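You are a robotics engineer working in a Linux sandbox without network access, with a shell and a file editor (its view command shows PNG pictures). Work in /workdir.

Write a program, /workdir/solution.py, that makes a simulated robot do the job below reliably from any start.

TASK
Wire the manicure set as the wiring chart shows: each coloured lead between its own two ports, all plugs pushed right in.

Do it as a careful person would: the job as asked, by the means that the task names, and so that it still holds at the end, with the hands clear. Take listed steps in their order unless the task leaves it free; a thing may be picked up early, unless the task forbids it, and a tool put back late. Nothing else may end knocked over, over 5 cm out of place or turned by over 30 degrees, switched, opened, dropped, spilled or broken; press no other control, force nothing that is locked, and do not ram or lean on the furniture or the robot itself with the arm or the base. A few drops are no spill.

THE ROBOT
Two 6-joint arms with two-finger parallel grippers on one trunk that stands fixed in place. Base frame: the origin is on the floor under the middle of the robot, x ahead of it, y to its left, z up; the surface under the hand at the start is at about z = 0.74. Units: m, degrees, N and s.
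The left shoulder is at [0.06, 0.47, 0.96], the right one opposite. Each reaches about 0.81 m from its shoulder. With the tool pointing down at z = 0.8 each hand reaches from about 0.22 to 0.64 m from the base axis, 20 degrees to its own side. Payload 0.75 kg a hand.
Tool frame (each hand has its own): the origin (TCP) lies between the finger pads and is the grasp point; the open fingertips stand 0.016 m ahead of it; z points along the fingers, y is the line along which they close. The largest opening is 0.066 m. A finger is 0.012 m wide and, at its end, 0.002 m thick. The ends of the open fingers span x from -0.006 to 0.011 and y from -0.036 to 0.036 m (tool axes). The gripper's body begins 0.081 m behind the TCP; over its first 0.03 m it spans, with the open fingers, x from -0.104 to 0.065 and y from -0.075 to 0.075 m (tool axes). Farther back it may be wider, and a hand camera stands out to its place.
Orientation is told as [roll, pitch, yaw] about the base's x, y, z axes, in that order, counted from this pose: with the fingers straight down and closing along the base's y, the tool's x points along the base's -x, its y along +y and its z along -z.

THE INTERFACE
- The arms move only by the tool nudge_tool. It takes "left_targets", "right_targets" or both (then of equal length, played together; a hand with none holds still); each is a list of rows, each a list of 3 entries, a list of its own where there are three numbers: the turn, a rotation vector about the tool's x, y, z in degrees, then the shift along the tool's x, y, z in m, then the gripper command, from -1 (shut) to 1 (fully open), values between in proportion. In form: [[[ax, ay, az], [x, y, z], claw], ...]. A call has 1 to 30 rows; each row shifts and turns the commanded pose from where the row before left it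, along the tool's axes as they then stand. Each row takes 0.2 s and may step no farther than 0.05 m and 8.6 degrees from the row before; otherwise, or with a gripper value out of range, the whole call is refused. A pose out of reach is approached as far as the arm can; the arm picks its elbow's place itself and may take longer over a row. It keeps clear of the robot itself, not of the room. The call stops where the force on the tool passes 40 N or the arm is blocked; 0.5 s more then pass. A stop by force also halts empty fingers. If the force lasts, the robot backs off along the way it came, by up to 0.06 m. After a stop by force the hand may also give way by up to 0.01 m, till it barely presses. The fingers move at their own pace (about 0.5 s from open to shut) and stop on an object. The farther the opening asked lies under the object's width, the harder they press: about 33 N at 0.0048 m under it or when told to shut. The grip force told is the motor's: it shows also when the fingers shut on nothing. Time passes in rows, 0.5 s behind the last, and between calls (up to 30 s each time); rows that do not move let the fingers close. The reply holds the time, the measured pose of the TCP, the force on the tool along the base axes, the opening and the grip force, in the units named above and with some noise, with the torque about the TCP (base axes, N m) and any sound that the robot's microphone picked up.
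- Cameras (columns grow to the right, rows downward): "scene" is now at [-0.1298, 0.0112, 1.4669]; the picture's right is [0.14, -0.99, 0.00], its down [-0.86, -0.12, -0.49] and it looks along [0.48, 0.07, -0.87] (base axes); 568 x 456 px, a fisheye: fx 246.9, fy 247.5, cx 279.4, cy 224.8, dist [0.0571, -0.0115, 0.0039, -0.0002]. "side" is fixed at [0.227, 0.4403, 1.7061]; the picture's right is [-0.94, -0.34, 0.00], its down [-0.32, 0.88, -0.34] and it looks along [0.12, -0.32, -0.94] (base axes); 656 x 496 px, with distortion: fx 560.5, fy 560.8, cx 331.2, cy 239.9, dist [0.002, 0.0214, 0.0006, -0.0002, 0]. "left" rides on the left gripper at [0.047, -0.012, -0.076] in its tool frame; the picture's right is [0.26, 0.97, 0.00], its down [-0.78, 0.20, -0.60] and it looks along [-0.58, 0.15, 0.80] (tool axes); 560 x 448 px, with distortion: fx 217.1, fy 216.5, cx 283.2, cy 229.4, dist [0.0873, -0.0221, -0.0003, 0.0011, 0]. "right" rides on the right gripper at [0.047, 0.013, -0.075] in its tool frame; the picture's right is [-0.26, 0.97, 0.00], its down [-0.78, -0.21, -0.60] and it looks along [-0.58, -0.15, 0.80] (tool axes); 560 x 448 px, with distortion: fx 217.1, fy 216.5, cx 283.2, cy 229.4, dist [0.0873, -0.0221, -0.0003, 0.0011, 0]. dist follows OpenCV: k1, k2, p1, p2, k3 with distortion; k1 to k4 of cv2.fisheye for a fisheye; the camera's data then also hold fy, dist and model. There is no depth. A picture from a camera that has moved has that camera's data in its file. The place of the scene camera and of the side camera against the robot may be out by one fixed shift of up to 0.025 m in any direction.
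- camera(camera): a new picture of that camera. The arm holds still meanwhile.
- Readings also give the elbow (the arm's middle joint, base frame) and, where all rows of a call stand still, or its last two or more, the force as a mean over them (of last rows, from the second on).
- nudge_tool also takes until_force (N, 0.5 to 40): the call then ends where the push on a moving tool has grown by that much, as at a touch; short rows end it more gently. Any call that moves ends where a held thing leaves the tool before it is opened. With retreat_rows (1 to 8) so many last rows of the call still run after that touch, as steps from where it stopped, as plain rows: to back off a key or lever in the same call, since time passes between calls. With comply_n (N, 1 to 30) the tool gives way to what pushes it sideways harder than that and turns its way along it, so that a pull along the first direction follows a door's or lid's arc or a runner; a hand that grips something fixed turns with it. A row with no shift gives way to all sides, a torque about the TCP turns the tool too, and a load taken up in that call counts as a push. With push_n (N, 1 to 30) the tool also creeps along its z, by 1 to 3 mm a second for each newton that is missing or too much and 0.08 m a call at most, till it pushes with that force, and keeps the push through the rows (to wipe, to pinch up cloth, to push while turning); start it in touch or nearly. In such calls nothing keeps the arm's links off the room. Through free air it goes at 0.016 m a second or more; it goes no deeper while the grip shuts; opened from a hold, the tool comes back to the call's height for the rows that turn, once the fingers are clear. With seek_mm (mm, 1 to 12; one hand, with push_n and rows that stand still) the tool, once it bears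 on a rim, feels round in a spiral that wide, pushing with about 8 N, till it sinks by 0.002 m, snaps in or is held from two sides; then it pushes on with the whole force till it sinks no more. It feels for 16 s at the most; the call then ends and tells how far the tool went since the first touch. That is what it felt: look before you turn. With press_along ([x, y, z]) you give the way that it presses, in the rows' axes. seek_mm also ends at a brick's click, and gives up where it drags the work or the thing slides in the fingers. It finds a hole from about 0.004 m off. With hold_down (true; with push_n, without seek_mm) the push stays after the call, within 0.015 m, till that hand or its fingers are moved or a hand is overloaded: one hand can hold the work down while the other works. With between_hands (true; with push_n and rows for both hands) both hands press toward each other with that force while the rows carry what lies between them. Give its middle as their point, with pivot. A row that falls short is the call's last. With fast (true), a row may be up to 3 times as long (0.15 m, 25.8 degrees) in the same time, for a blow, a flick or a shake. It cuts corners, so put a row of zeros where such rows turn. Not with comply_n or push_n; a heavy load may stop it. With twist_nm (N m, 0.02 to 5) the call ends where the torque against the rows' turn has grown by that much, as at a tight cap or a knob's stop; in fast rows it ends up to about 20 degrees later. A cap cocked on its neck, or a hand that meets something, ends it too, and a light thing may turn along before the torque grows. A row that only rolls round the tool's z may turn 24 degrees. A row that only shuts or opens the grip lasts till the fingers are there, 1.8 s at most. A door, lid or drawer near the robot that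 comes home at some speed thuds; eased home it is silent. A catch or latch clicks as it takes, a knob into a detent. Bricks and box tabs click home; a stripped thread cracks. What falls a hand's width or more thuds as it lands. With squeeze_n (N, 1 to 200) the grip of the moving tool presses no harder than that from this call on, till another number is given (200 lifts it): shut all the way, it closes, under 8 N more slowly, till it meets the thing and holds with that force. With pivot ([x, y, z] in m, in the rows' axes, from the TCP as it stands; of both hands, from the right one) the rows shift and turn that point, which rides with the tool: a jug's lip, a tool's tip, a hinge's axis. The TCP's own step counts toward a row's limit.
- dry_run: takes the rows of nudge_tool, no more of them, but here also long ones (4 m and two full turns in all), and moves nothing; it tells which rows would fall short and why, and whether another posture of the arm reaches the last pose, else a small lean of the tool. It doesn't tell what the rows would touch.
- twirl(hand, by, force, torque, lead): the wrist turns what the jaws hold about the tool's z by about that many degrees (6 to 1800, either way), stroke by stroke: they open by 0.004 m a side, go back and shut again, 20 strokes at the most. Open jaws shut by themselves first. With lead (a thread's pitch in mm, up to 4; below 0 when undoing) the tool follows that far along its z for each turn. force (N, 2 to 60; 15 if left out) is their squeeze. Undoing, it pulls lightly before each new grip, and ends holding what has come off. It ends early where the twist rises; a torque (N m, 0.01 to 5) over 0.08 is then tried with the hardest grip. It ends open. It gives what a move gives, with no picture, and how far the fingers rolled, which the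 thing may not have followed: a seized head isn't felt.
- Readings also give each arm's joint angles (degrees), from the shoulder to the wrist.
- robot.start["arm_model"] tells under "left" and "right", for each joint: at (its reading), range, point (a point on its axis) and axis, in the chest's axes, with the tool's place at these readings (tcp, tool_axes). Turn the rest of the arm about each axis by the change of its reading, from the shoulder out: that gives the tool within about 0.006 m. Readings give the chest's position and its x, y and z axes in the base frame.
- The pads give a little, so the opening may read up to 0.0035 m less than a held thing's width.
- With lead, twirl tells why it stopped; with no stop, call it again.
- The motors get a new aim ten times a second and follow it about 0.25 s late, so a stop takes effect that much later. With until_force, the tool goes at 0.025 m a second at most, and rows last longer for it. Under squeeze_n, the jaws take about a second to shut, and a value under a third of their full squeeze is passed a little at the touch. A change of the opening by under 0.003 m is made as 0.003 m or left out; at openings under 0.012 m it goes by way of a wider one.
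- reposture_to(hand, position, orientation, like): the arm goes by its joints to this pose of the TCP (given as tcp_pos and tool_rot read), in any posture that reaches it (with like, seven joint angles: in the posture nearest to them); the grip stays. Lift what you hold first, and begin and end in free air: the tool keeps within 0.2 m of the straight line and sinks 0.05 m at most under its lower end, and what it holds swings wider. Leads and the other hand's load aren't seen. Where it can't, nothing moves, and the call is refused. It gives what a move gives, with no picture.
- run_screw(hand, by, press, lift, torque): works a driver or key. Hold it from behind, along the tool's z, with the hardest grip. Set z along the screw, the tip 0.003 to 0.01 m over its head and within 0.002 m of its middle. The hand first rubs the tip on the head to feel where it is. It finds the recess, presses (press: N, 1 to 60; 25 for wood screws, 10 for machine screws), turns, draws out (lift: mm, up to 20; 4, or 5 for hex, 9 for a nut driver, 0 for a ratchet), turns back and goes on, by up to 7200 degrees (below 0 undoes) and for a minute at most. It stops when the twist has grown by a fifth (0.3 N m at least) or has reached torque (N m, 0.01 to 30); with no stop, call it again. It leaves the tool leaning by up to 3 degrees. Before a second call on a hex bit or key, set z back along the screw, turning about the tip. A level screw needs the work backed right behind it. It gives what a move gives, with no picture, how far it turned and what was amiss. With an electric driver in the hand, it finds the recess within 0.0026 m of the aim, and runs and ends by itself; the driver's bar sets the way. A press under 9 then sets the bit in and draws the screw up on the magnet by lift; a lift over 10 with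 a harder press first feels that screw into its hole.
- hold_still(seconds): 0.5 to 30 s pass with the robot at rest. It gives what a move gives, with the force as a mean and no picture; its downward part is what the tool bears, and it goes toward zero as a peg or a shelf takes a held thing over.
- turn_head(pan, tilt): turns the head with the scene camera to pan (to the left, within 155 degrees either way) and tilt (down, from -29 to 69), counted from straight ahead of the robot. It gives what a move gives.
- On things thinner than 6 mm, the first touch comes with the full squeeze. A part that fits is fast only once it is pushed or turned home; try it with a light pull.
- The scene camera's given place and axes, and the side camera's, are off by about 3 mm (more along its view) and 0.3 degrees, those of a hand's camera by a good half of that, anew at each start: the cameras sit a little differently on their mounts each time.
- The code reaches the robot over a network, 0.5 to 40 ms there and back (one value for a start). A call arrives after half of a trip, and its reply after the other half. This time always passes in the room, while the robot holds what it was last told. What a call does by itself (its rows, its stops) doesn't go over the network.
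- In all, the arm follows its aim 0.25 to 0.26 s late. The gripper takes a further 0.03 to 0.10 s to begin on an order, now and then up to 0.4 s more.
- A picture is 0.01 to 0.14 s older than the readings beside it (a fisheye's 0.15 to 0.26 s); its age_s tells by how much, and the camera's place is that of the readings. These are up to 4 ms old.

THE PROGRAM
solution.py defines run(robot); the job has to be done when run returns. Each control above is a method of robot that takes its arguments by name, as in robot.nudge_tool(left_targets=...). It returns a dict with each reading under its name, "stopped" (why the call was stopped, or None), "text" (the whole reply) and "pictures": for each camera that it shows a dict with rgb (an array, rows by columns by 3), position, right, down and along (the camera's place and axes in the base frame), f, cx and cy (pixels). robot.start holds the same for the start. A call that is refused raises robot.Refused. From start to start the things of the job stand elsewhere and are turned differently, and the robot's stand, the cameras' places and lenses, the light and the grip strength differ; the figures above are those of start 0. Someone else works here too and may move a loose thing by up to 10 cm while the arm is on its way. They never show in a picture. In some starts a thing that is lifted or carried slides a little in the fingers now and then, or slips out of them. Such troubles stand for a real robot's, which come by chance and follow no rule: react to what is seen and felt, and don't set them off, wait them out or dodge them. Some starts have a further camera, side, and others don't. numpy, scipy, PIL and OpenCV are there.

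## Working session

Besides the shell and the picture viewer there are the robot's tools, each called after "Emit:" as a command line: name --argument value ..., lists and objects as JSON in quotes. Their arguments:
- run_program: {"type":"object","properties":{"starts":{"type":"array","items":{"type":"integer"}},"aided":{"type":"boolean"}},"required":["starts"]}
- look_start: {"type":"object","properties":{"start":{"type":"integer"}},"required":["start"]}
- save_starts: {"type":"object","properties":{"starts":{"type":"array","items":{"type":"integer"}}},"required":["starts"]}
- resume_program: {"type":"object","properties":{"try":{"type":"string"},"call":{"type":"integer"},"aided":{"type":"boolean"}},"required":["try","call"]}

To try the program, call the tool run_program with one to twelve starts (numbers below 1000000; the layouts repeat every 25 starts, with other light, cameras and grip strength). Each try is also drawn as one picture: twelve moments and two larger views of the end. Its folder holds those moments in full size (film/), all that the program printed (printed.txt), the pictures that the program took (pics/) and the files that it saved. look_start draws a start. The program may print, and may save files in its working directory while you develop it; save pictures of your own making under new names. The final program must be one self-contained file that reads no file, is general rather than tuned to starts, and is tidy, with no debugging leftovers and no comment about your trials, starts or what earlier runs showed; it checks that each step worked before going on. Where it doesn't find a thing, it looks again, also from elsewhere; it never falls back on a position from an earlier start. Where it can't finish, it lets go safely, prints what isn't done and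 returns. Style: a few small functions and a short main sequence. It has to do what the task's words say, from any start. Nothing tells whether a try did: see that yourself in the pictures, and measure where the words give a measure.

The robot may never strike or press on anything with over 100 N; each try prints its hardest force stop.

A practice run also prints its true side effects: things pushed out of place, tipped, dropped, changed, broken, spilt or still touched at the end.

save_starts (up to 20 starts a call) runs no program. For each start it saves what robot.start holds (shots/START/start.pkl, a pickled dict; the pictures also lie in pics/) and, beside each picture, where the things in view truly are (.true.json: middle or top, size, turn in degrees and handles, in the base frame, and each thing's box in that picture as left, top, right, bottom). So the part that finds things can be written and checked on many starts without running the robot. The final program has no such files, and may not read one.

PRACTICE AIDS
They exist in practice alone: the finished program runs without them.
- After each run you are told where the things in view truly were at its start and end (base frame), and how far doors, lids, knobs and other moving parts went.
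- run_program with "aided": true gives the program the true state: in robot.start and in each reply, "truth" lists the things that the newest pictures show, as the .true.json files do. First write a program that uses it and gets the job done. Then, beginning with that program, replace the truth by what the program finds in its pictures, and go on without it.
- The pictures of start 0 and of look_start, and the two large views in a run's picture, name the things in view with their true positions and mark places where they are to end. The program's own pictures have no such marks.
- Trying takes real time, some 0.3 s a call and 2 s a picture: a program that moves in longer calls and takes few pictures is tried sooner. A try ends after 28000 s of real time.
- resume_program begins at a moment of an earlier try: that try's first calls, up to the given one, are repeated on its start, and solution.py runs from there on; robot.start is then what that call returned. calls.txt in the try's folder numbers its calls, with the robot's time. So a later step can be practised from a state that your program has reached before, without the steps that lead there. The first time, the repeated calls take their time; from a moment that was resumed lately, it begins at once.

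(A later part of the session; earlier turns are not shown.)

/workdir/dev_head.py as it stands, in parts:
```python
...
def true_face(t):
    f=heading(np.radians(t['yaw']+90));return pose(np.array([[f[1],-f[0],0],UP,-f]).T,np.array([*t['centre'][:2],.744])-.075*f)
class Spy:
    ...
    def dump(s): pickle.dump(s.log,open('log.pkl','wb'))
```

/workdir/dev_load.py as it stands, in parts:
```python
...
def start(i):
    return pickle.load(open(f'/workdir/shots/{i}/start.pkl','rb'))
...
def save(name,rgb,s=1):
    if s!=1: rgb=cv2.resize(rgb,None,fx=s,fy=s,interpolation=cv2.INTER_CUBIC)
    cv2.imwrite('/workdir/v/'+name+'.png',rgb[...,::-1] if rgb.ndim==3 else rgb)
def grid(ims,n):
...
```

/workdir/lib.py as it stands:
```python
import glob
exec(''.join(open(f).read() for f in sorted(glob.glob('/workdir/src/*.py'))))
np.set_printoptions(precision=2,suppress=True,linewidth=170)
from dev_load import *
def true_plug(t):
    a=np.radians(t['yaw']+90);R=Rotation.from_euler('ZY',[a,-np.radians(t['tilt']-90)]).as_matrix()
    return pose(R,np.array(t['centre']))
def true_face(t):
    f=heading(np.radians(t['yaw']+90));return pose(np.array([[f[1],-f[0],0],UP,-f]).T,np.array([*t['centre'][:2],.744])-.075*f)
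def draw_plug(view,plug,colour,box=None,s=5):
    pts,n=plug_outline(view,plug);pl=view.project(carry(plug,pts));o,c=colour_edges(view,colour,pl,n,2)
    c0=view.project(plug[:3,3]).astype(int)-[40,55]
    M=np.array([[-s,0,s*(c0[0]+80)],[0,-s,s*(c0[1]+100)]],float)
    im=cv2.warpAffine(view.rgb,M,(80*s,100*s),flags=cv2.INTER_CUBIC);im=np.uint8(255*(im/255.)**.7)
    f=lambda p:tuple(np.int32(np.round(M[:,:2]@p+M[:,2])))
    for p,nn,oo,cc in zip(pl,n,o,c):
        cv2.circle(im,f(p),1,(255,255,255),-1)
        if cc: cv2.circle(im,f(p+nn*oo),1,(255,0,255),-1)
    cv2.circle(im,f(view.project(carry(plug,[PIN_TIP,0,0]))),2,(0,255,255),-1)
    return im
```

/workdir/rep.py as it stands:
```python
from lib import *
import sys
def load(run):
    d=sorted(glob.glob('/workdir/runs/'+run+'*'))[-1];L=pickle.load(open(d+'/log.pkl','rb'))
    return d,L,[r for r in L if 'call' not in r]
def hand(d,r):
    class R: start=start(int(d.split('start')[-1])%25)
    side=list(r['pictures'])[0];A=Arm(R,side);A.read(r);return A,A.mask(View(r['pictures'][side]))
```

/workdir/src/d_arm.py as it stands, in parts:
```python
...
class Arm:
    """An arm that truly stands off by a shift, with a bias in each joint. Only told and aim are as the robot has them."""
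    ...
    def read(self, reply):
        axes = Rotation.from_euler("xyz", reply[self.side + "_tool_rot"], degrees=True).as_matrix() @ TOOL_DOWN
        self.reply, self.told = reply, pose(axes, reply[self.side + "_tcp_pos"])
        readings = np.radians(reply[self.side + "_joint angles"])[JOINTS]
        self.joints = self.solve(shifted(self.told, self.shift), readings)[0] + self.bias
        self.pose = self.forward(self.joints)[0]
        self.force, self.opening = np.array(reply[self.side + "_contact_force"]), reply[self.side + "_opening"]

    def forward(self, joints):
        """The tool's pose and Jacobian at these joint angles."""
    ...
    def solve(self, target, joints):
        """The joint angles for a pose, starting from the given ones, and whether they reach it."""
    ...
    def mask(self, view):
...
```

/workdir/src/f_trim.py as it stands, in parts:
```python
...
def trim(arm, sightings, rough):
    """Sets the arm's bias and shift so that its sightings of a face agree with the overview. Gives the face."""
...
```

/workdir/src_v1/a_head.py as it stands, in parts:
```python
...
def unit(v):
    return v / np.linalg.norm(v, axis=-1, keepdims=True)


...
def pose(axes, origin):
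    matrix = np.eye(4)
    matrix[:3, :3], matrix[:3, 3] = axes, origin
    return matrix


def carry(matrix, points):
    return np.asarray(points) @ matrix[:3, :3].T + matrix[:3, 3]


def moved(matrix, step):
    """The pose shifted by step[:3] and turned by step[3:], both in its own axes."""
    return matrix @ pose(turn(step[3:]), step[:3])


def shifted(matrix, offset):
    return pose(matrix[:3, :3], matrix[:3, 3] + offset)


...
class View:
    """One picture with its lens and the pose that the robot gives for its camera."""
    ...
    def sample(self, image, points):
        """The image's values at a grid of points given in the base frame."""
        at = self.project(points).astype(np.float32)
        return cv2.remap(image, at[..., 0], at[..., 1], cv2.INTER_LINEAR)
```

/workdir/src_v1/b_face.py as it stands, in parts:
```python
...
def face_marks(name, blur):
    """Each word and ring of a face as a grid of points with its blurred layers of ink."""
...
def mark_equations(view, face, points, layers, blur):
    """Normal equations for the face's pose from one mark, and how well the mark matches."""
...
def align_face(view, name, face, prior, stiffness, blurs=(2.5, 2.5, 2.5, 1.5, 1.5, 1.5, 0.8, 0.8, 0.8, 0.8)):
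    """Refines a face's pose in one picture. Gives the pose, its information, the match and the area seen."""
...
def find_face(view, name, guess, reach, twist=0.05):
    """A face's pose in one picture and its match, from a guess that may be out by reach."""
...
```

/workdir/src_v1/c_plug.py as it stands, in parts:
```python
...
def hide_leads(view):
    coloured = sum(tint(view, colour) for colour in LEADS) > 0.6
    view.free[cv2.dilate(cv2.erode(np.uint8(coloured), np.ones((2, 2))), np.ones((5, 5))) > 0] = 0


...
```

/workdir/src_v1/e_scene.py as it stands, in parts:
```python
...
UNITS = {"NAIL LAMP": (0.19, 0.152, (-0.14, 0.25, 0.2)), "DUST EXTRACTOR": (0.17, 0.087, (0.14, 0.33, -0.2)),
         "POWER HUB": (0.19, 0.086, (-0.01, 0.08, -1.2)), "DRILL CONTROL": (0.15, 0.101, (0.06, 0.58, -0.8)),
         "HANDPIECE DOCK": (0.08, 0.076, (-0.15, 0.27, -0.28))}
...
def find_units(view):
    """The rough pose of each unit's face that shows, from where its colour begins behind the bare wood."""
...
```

Emit:
run_program --starts '[9]' --aided true

```text
start 9: the program ran to its end; ended at 76 s after 85 calls; force stops 5, the hardest at 40 N; side effects: ms red lead a is still touched; picture: runs/017_start9/film.png
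truly, at the start (base frame, m): yellow lead middle [0.263, 0.284, 0.733]; yellow plug middle [0.385, 0.457, 0.747], turned -87.0 degrees; yellow plug middle [0.4, 0.122, 0.747], turned -88.0 degrees; blue lead middle [0.324, 0.305, 0.743]; blue plug middle [0.436, 0.325, 0.747], turned -118.0 degrees; blue plug middle [0.371, 0.201, 0.747], turned -118.0 degrees; green lead middle [0.363, -0.04, 0.743]; green plug middle [0.441, 0.042, 0.747], turned -72.0 degrees; green plug middle [0.474, -0.062, 0.747], turned -72.0 degrees; red lead middle [0.308, -0.273, 0.743]; red plug middle [0.367, -0.176, 0.747], turned -60.0 degrees; red plug middle [0.421, -0.272, 0.747], turned -60.0 degrees; drill control middle [0.605, -0.135, 0.79], turned -90.0 degrees; power hub middle [0.586, 0.073, 0.783], turned -89.0 degrees; dust extractor middle [0.605, 0.275, 0.784], turned -90.0 degrees; handpiece dock middle [0.598, -0.27, 0.848], turned -87.0 degrees
truly, at the end (base frame, m): yellow lead middle [0.263, 0.284, 0.733]; yellow plug middle [0.385, 0.457, 0.747], turned -87.0 degrees; yellow plug middle [0.4, 0.122, 0.747], turned -88.0 degrees; blue lead middle [0.324, 0.305, 0.743]; blue plug middle [0.436, 0.325, 0.747], turned -118.0 degrees; blue plug middle [0.371, 0.201, 0.747], turned -118.0 degrees; green lead middle [0.363, -0.04, 0.743]; green plug middle [0.441, 0.042, 0.747], turned -72.0 degrees; green plug middle [0.474, -0.062, 0.747], turned -72.0 degrees; red lead middle [0.354, -0.079, 0.758]; red plug middle [0.449, 0.012, 0.782], turned -91.0 degrees; red plug middle [0.408, -0.23, 0.747], turned -152.0 degrees; power hub middle [0.586, 0.073, 0.783], turned -89.0 degrees; drill control middle [0.605, -0.135, 0.79], turned -90.0 degrees; dust extractor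 middle [0.605, 0.275, 0.784], turned -90.0 degrees; handpiece dock middle [0.598, -0.27, 0.848], turned -87.0 degrees
```

```bash
cd /workdir; cat $(ls -d runs/* | tail -1)/dev.txt
```

```text
tilt roll [18. 30.]
  gap18 [-0.3  2.1 18.2] true [-0.1  3.7 22.1] 87 plug err [14.9  7.9 -1.8] face err [11.2  7.   0.1] g [-2.  -0.4 12.5] 15 F22
  gap10 [0.1 1.6 9. ] true [ 0.1  4.2 13.1] 88 plug err [15.   7.5 -2.2] face err [10.9  7.1  0.3] g [-2.1 -0.4 12.6] 16 F20
  gap5 [-0.   3.   5.8] true [0.1 5.2 9.1] 88 plug err [14.6  7.9 -1.5] face err [11.4  7.4  0.6] g [-1.6 -0.1 11.7] 16 F20
  gap2 [0.1 3.2 1.1] true [0.2 5.6 5.1] 89 plug err [14.9  7.7 -2. ] face err [10.9  7.1  0.2] g [-1.8 -0.1 11.8] 16 F21
   ! 43 ['the right tool went since the first touch: [0.0009, 0.0041, -0.0042]', 'stopped in row 2 (right hand): the force on the tool passed its limit at 40 N (the readings are from after the stop); the commanded pose is now the measured one']
SEEK (0, 3) 4.4s [-7.6  0.4 -3.2] true [-7.7  1.4 -0.1] 91 plug err [14.4  8.2 -1.3] face err [11.3  7.5  0.1] g [-1.4  0.  11.1] 11 F16
  out [-5.2  1.5 27.4] true [-5.9  3.4 32. ] 91 plug err [15.5  7.5 -1.8] face err [10.9  6.9  0.2] g [-1.5 -0.1 11.2] 10 F24
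  gap18 [ 4.1  2.2 18.1] true [ 3.9  3.7 22.2] 87 plug err [15.5  7.7 -1.7] face err [11.4  7.3  0.2] g [-1.9 -0.2 11.6] 10 F22
  gap10 [ 4.8 -0.1  9.7] true [ 5.5  1.7 14.2] 87 plug err [15.4  8.5 -1.9] face err [11.   7.6  0.5] g [-1.6 -0.2 12. ] 9 F23
  gap5 [3.4 0.1 6.2] true [ 3.1  1.7 10.2] 87 plug err [15.3  8.  -2.1] face err [11.4  7.6  0.3] g [-1.6 -0.4 12.3] 9 F24
  gap2 [ 2.1 -0.9  2.1] true [3.2 1.7 6.2] 87 plug err [15.1  8.5 -2. ] face err [11.1  7.4  0.5] g [-1.6 -0.2 11.9] 11 F23
   ! 56 ['the right tool went since the first touch: [0.0028, 0.0016, -0.0025]', 'stopped in row 2 (right hand): the force on the tool passed its limit at 40 N (the readings are from after the stop); the commanded pose is now the measured one']
SEEK (3, 0) 3.5s [-1.2 -1.5 -7.9] true [-0.6  0.  -4.9] 90 plug err [14.5  8.7 -1.4] face err [11.7  8.   0.6] g [-1.   0.  10.4] 5 F14
  out [ 0.5 -0.4 21.7] true [ 0.8  1.4 25.1] 91 plug err [14.7  8.6 -1.6] face err [11.1  7.5  0.5] g [-1.   0.1 10.6] 3 F26
  gap18 [ 0.3 -1.5 18.2] true [ 1.3  0.7 22.1] 87 plug err [14.8  8.4 -1.9] face err [10.9  7.4  0.5] g [-1.2 -0.2 10.5] 4 F25
  gap10 [ 0.6 -3.5 10.7] true [ 1.5 -2.3 14.1] 87 plug err [14.5  8.7 -1.4] face err [11.2  7.6  0.5] g [-1.  -0.  10.6] 3 F26
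  gap5 [ 1.1 -3.5  4.7] true [ 1.6 -1.3  8.1] 87 plug err [14.6  8.2 -2.2] face err [11.3  7.5  0.6] g [-1.1 -0.2 10.9] 3 F27
  gap2 [ 0.5 -3.8  1.8] true [ 1.6 -2.7  5.1] 86 plug err [14.8  8.6 -1.5] face err [11.5  7.9  0.6] g [-1.1 -0.1 11.2] 4 F26
   ! 69 ['stopped in row 2 (right hand): the force on the tool passed its limit at 40 N (the readings are from after the stop); the commanded pose is now the measured one']
SEEK (0, -3) 2.0s [-1.2 -1.7 -4.9] true [-0.8 -0.6 -1.9] 91 plug err [14.7  9.  -1.3] face err [11.7  8.   0.6] g [-0.2  0.1  9.8] -3 F9
  out [-0.4 -3.2 24.6] true [-0.8 -2.2 28.1] 92 plug err [14.1  8.5 -0.3] face err [10.8  7.3  1. ] g [-0.2  0.3  9.2] -5 F28
  gap18 [-1.9  0.  18.6] true [-0.7  0.7 22.1] 87 plug err [14.7  9.1 -1. ] face err [11.2  7.6  0.7] g [-0.3 -0.   9.8] -6 F29
  gap10 [-2.6 -0.9  9.8] true [-1.1 -0.1 13.1] 85 plug err [14.6  9.3 -1.4] face err [11.2  7.9  0.8] g [-0.3 -0.   9.8] -7 F30
  gap5 [-3.5  0.4  4.4] true [-2.4  0.9  7.1] 85 plug err [14.2  9.1 -1.2] face err [11.4  8.   1.1] g [-0.8  0.1 10. ] -8 F33
   ! 80 ['stopped in row 2 (right hand): the force on the tool passed its limit at 40 N (the readings are from after the stop); the commanded pose is now the measured one']
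  gap2 [-2.9 -1.3  5.1] true [-1.   0.1  8.2] 83 plug err [14.7  9.9 -2.1] face err [11.6  8.3  1.1] g [-1.1 -0.1 10. ] -8 F22
   ! 82 ['stopped in row 2 (right hand): the force on the tool passed its limit at 40 N (the readings are from after the stop); the commanded pose is now the measured one']
SEEK (-3, 0) 1.2s [-1.1 -6.6  6.3] true [-0.  -6.3  9.3] 82 plug err [14.6  9.  -1.1] face err [11.7  8.2  1. ] g [-0.7 -0.1  9.8] -8 F31
  out [-2.1 -3.  37.1] true [-0.6 -1.3 39.3] 82 plug err [13.9  9.  -0.7] face err [11.3  7.7  0.8] g [-0.3  0.   9.1] -5 F32
```

```bash
cd /workdir; cat > t14.py <<'EOF'
from rep import *
# bearings of single marks, for a bundle adjustment that does not rely on their sizes
D=[]
for run in ('016_start13','016_start2','016_start9','017_start9'):
    d,L,P=load(run);known={}
    for r in P: known.update({t['name']:t for t in r['truth']})
    for side in('left','right'):
        rs=[r for r in P if side in r['pictures']]
        if not rs: continue
        S0=[s for a,b,s in pickle.load(open('sight16.pkl','rb')) if a[3:]==run[3:] and b==side][0]
        A,_=hand(d,rs[0]);trim(A,[(s[1],s[2]) for s in S0[:4]],S0[0][3]);S=[]
        for n,r in enumerate(rs[:22]):
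            A.read(r);v=A.mask(View(r['pictures'][side]));hide_leads(v)
            for name in UNITS:
                if name.lower() not in known: continue
                T=true_face(known[name.lower()])
                if abs(carry(np.linalg.inv(T),A.pose[:3,3])[0])>.16: continue
                f,m,a=find_face(v,name,T,.01,0)
                if m<.85 or a<.001: continue
                f,I,m,a=align_face(v,name,f,f,np.eye(6)*1e4,(.8,.8,.8))
                for k,(pts,layers) in enumerate(face_marks(name,.8)):
                    g=f;seen=v.sample(v.free*np.float32(1),carry(g,pts))>.99
                    if seen.mean()<.9: continue
                    c=pts.reshape(-1,3).mean(0);sc=None
                    for it in range(4):
                        e=mark_equations(v,g,pts,layers,.8)
                        if e is None: break
                        g=moved(g,np.r_[np.linalg.solve(e[0][:3,:3]+np.diag([1,1,1e5]),e[1][:3]),0,0,0])
                    if e is None or e[2]<.85: continue
                    p=carry(np.linalg.inv(v.pose)@g,c)
                    S.append((name,k,c,A.joints-A.bias,p,T,n))
        D.append((run,side,S,np.linalg.inv(A.pose)@v.pose,A.bias,A.shift));print(run,side,len(S))
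pickle.dump(D,open('marks.pkl','wb'))
EOF
time python3 t14.py
cat > t15.py <<'EOF'
from rep import *
D=pickle.load(open('marks.pkl','rb'))
keys=sorted({(s[0],s[1]) for d in D for s in d[2]});arms=[]
for run,side,S,M,b,sh in D:
    class R: start=start(int(run.split('start')[-1])%25)
    arms.append(Arm(R,side))
N=15+15
names=list(UNITS)
cache={}
def res(x,show=False):
    out=[];mk=x[N*len(D):].reshape(-1,3);sc={}
    for n,((run,side,S,M,b,sh),A) in enumerate(zip(D,arms)):
        y=x[n*N:n*N+N];key=(n,y[:15].tobytes())
        if key not in cache:
            cams={}
            for s in S:
                if s[6] not in cams: cams[s[6]]=np.linalg.inv(moved(shifted(A.forward(s[3]+b+y[:6])[0],sh+y[6:9])@M,y[9:15]))
            cache[key]=np.array([cams[s[6]] for s in S])
        C=cache[key];fo=y[15:].reshape(5,3)
        P=np.array([s[2]+mk[keys.index(s[:2])] for s in S]);ix=[names.index(s[0]) for s in S]
        P=P+np.c_[fo[ix,0],0*P[:,0],fo[ix,1]-fo[ix,2]*P[:,0]]
        T=C@np.array([s[5] for s in S]);q=np.einsum('nij,nj->ni',T[:,:3,:3],P)+T[:,:3,3];p=np.array([s[4] for s in S])
        out+=list(((unit(q)-unit(p))/.003).ravel())
        for s,a,c in zip(S,q,p): sc.setdefault(s[:2],[]).append(np.linalg.norm(c)/np.linalg.norm(a))
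        out+=list((b+y[:6])/np.radians([1,1,1,6,6,6]))+list(y[9:15]/[.002,.002,.002,.004,.004,.004])+list((fo/[.0004,.0004,.005]).ravel())
        if show: print(run,side,np.degrees(b+y[:6]),(sh+y[6:9])*1e3,y[9:12]*1e3)
    if show:
        for k,m in zip(keys,mk): print(k,m*1e3,len(sc[k]),'seen/true distance %.3f +- %.3f'%(np.mean(sc[k]),np.std(sc[k])))
    return np.r_[out,mk.ravel()/.001]
x=np.zeros(N*len(D)+3*len(keys))
for it in range(3):
    r0=res(x);J=np.array([(res(x+e*1e-6)-r0)/1e-6 for e in np.eye(len(x))]).T;w=1/np.sqrt(1+r0**2/4) if it else 1+0*r0
    x=x-np.linalg.lstsq(J*w[:,None],r0*w,rcond=None)[0];print((r0**2).mean())
res(x,True)
EOF
time python3 t15.py
```

```text
016_start13 left 30
016_start13 right 24
016_start2 left 34
016_start2 right 34
016_start9 left 32
016_start9 right 35
017_start9 right 58
2.492180987067343
0.163916983362618
0.16437458318011058
016_start13 left [-0.03 -0.07  0.24  0.24 -1.36 -1.07] [-3.11  1.42  0.37] [ 0.56  0.05 -0.33]
016_start13 right [-0.9  -0.72  0.34  3.99  0.41  1.32] [ 3.86 -5.8  -2.19] [ 1.34 -0.01  0.58]
016_start2 left [ 0.31  0.72 -0.22 -0.67 -2.95  2.33] [-9.36 -2.02  4.38] [ 1.77 -0.27 -0.31]
016_start2 right [-1.01 -0.15 -0.1   2.32  1.74 -1.58] [ 4.27  1.32 -1.35] [-0.76  3.23 -7.  ]
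016_start9 left [ 1.34  0.52 -0.13 -3.81 -4.1  -8.48] [-13.21  -1.51   4.66] [ 1.02  0.79 -1.54]
016_start9 right [-0.13  0.07  0.    0.52  2.12 -0.89] [ 7.95 -1.45  1.33] [ 0.81 -0.58  2.46]
017_start9 right [-0.14  0.2  -0.01  0.55  2.09 -0.76] [ 6.89 -1.35  2.29] [1.45 0.38 2.66]
('DRILL CONTROL', 0) [ 0.07 -0.65 -0.45] 18 seen/true distance 1.008 +- 0.004
('DRILL CONTROL', 1) [ 0.23 -0.22 -0.14] 25 seen/true distance 1.007 +- 0.004
('DRILL CONTROL', 2) [ 0.26 -0.1  -0.36] 22 seen/true distance 1.002 +- 0.003
('DRILL CONTROL', 3) [ 0.06 -0.28 -0.16] 24 seen/true distance 0.985 +- 0.006
('DRILL CONTROL', 4) [0.18 0.15 0.04] 25 seen/true distance 0.993 +- 0.008
('DUST EXTRACTOR', 0) [-0.24 -0.35 -0.1 ] 16 seen/true distance 1.005 +- 0.003
('DUST EXTRACTOR', 1) [-0.27  0.1  -0.06] 14 seen/true distance 1.007 +- 0.003
('DUST EXTRACTOR', 2) [-0.26 -0.1   0.26] 18 seen/true distance 1.052 +- 0.008
('HANDPIECE DOCK', 0) [ 1.17  0.21 -0.11] 3 seen/true distance 1.004 +- 0.004
('HANDPIECE DOCK', 1) [ 0.57  0.19 -0.24] 1 seen/true distance 1.011 +- 0.000
('HANDPIECE DOCK', 2) [ 1.08  0.11 -0.05] 3 seen/true distance 1.016 +- 0.008
('NAIL LAMP', 0) [-0.15  0.03 -0.  ] 3 seen/true distance 1.010 +- 0.005
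('NAIL LAMP', 1) [ 0.33 -0.13 -0.12] 3 seen/true distance 1.009 +- 0.003
('NAIL LAMP', 2) [-0.22 -0.07  0.1 ] 3 seen/true distance 1.022 +- 0.020
('POWER HUB', 0) [-0.26  0.12  0.01] 14 seen/true distance 0.997 +- 0.002
('POWER HUB', 1) [-0.25  0.26  0.26] 6 seen/true distance 0.999 +- 0.004
('POWER HUB', 2) [-0.64  0.23 -0.11] 6 seen/true distance 0.997 +- 0.004
('POWER HUB', 3) [-0.39 -0.02  0.24] 8 seen/true distance 1.000 +- 0.002
('POWER HUB', 4) [-0.22  0.04  0.1 ] 16 seen/true distance 0.988 +- 0.005
('POWER HUB', 5) [-0.24  0.21  0.3 ] 9 seen/true distance 0.994 +- 0.013
('POWER HUB', 6) [-0.49  0.22  0.28] 10 seen/true distance 0.989 +- 0.008
real	0m15.538s
user	0m29.557s
sys	0m0.229s

real	0m2.554s
user	0m2.978s
sys	0m0.052s
```

```bash
cd /workdir; python3 - <<'EOF'
from rep import *
ims=[]
for run in('016_start13','016_start2','016_start9'):
    d,L,P=load(run)
    s=P[0]['pictures']['scene']['rgb'];ims.append(cv2.resize(s[60:209,190:377],None,fx=3,fy=3,interpolation=cv2.INTER_CUBIC))
    for k in(5,9): ims.append(np.ascontiguousarray(list(P[k]['pictures'].values())[0]['rgb'][::-1,::-1]))
save('g1',grid(ims,3))
EOF
```

```text
(no output)
```

View /workdir/v/g1.png

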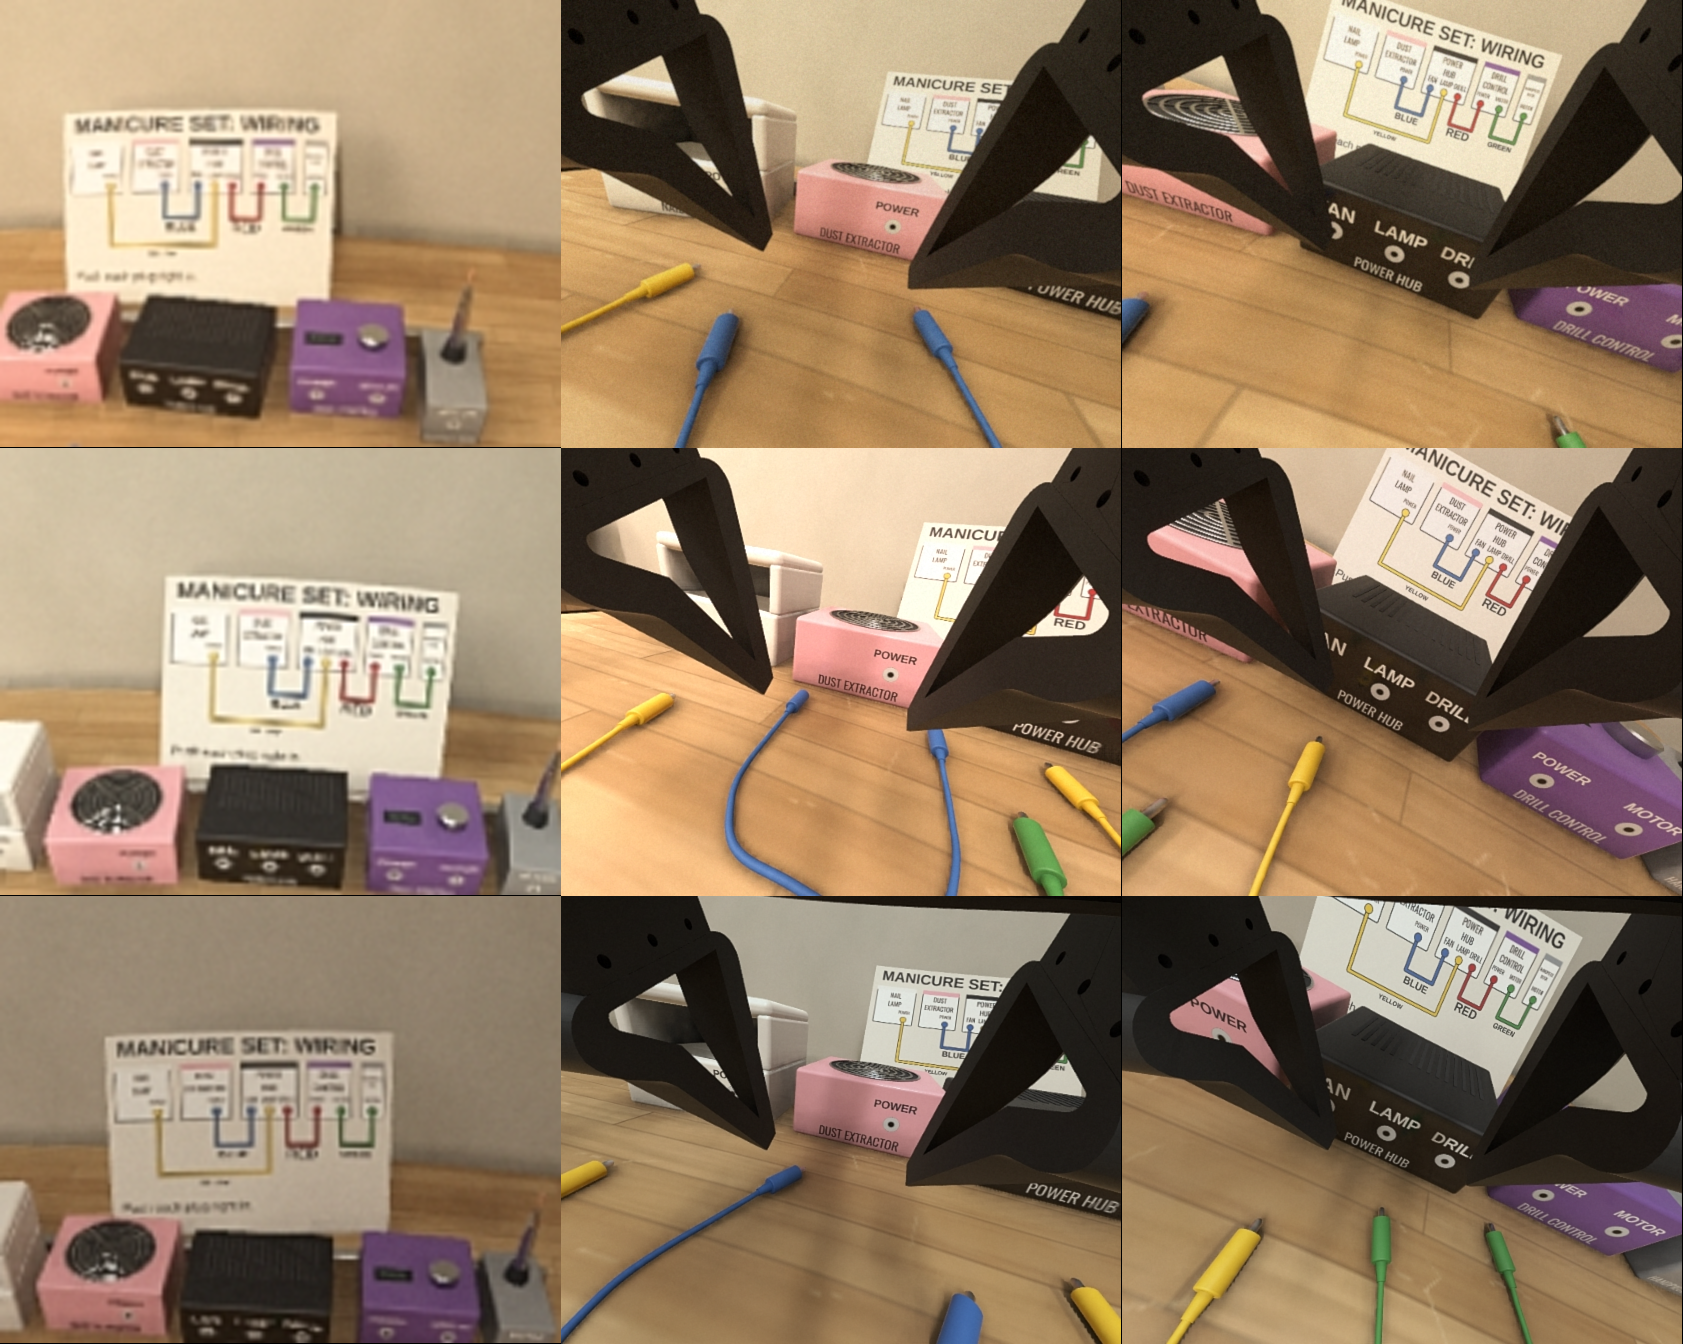

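```bash
cd /workdir; cat > t16.py <<'EOF'
from rep import *
V=[]
for d in sorted(glob.glob('runs/*')):
    if not os.path.exists(d+'/log.pkl'): continue
    try: L=pickle.load(open(d+'/log.pkl','rb'))
    except Exception: continue
    s=[r['pictures']['scene'] for r in L if isinstance(r,dict) and 'scene' in r.get('pictures',{}) and 'call' not in r]
    if s and d.split('start')[-1] not in [v[0] for v in V]: V.append((d.split('start')[-1],s[0]))
print([v[0] for v in V]);ims=[]
for n,p in V:
    view=View(p);faces=find_units(view)
    if 'POWER HUB' not in faces: continue
    hub=faces['POWER HUB']
    across, up = np.meshgrid(np.arange(-0.3, 0.3, 0.002), np.arange(0.36, 0.04, -0.002))
    g=hub[:3,3]+np.dstack([0.2+.25*up,-across,up])
    ims.append(view.sample(view.rgb,g))
save('g1',grid(ims,3),1.5)
EOF
python3 t16.py
```

```text
['0', '9', '13', '2']
```

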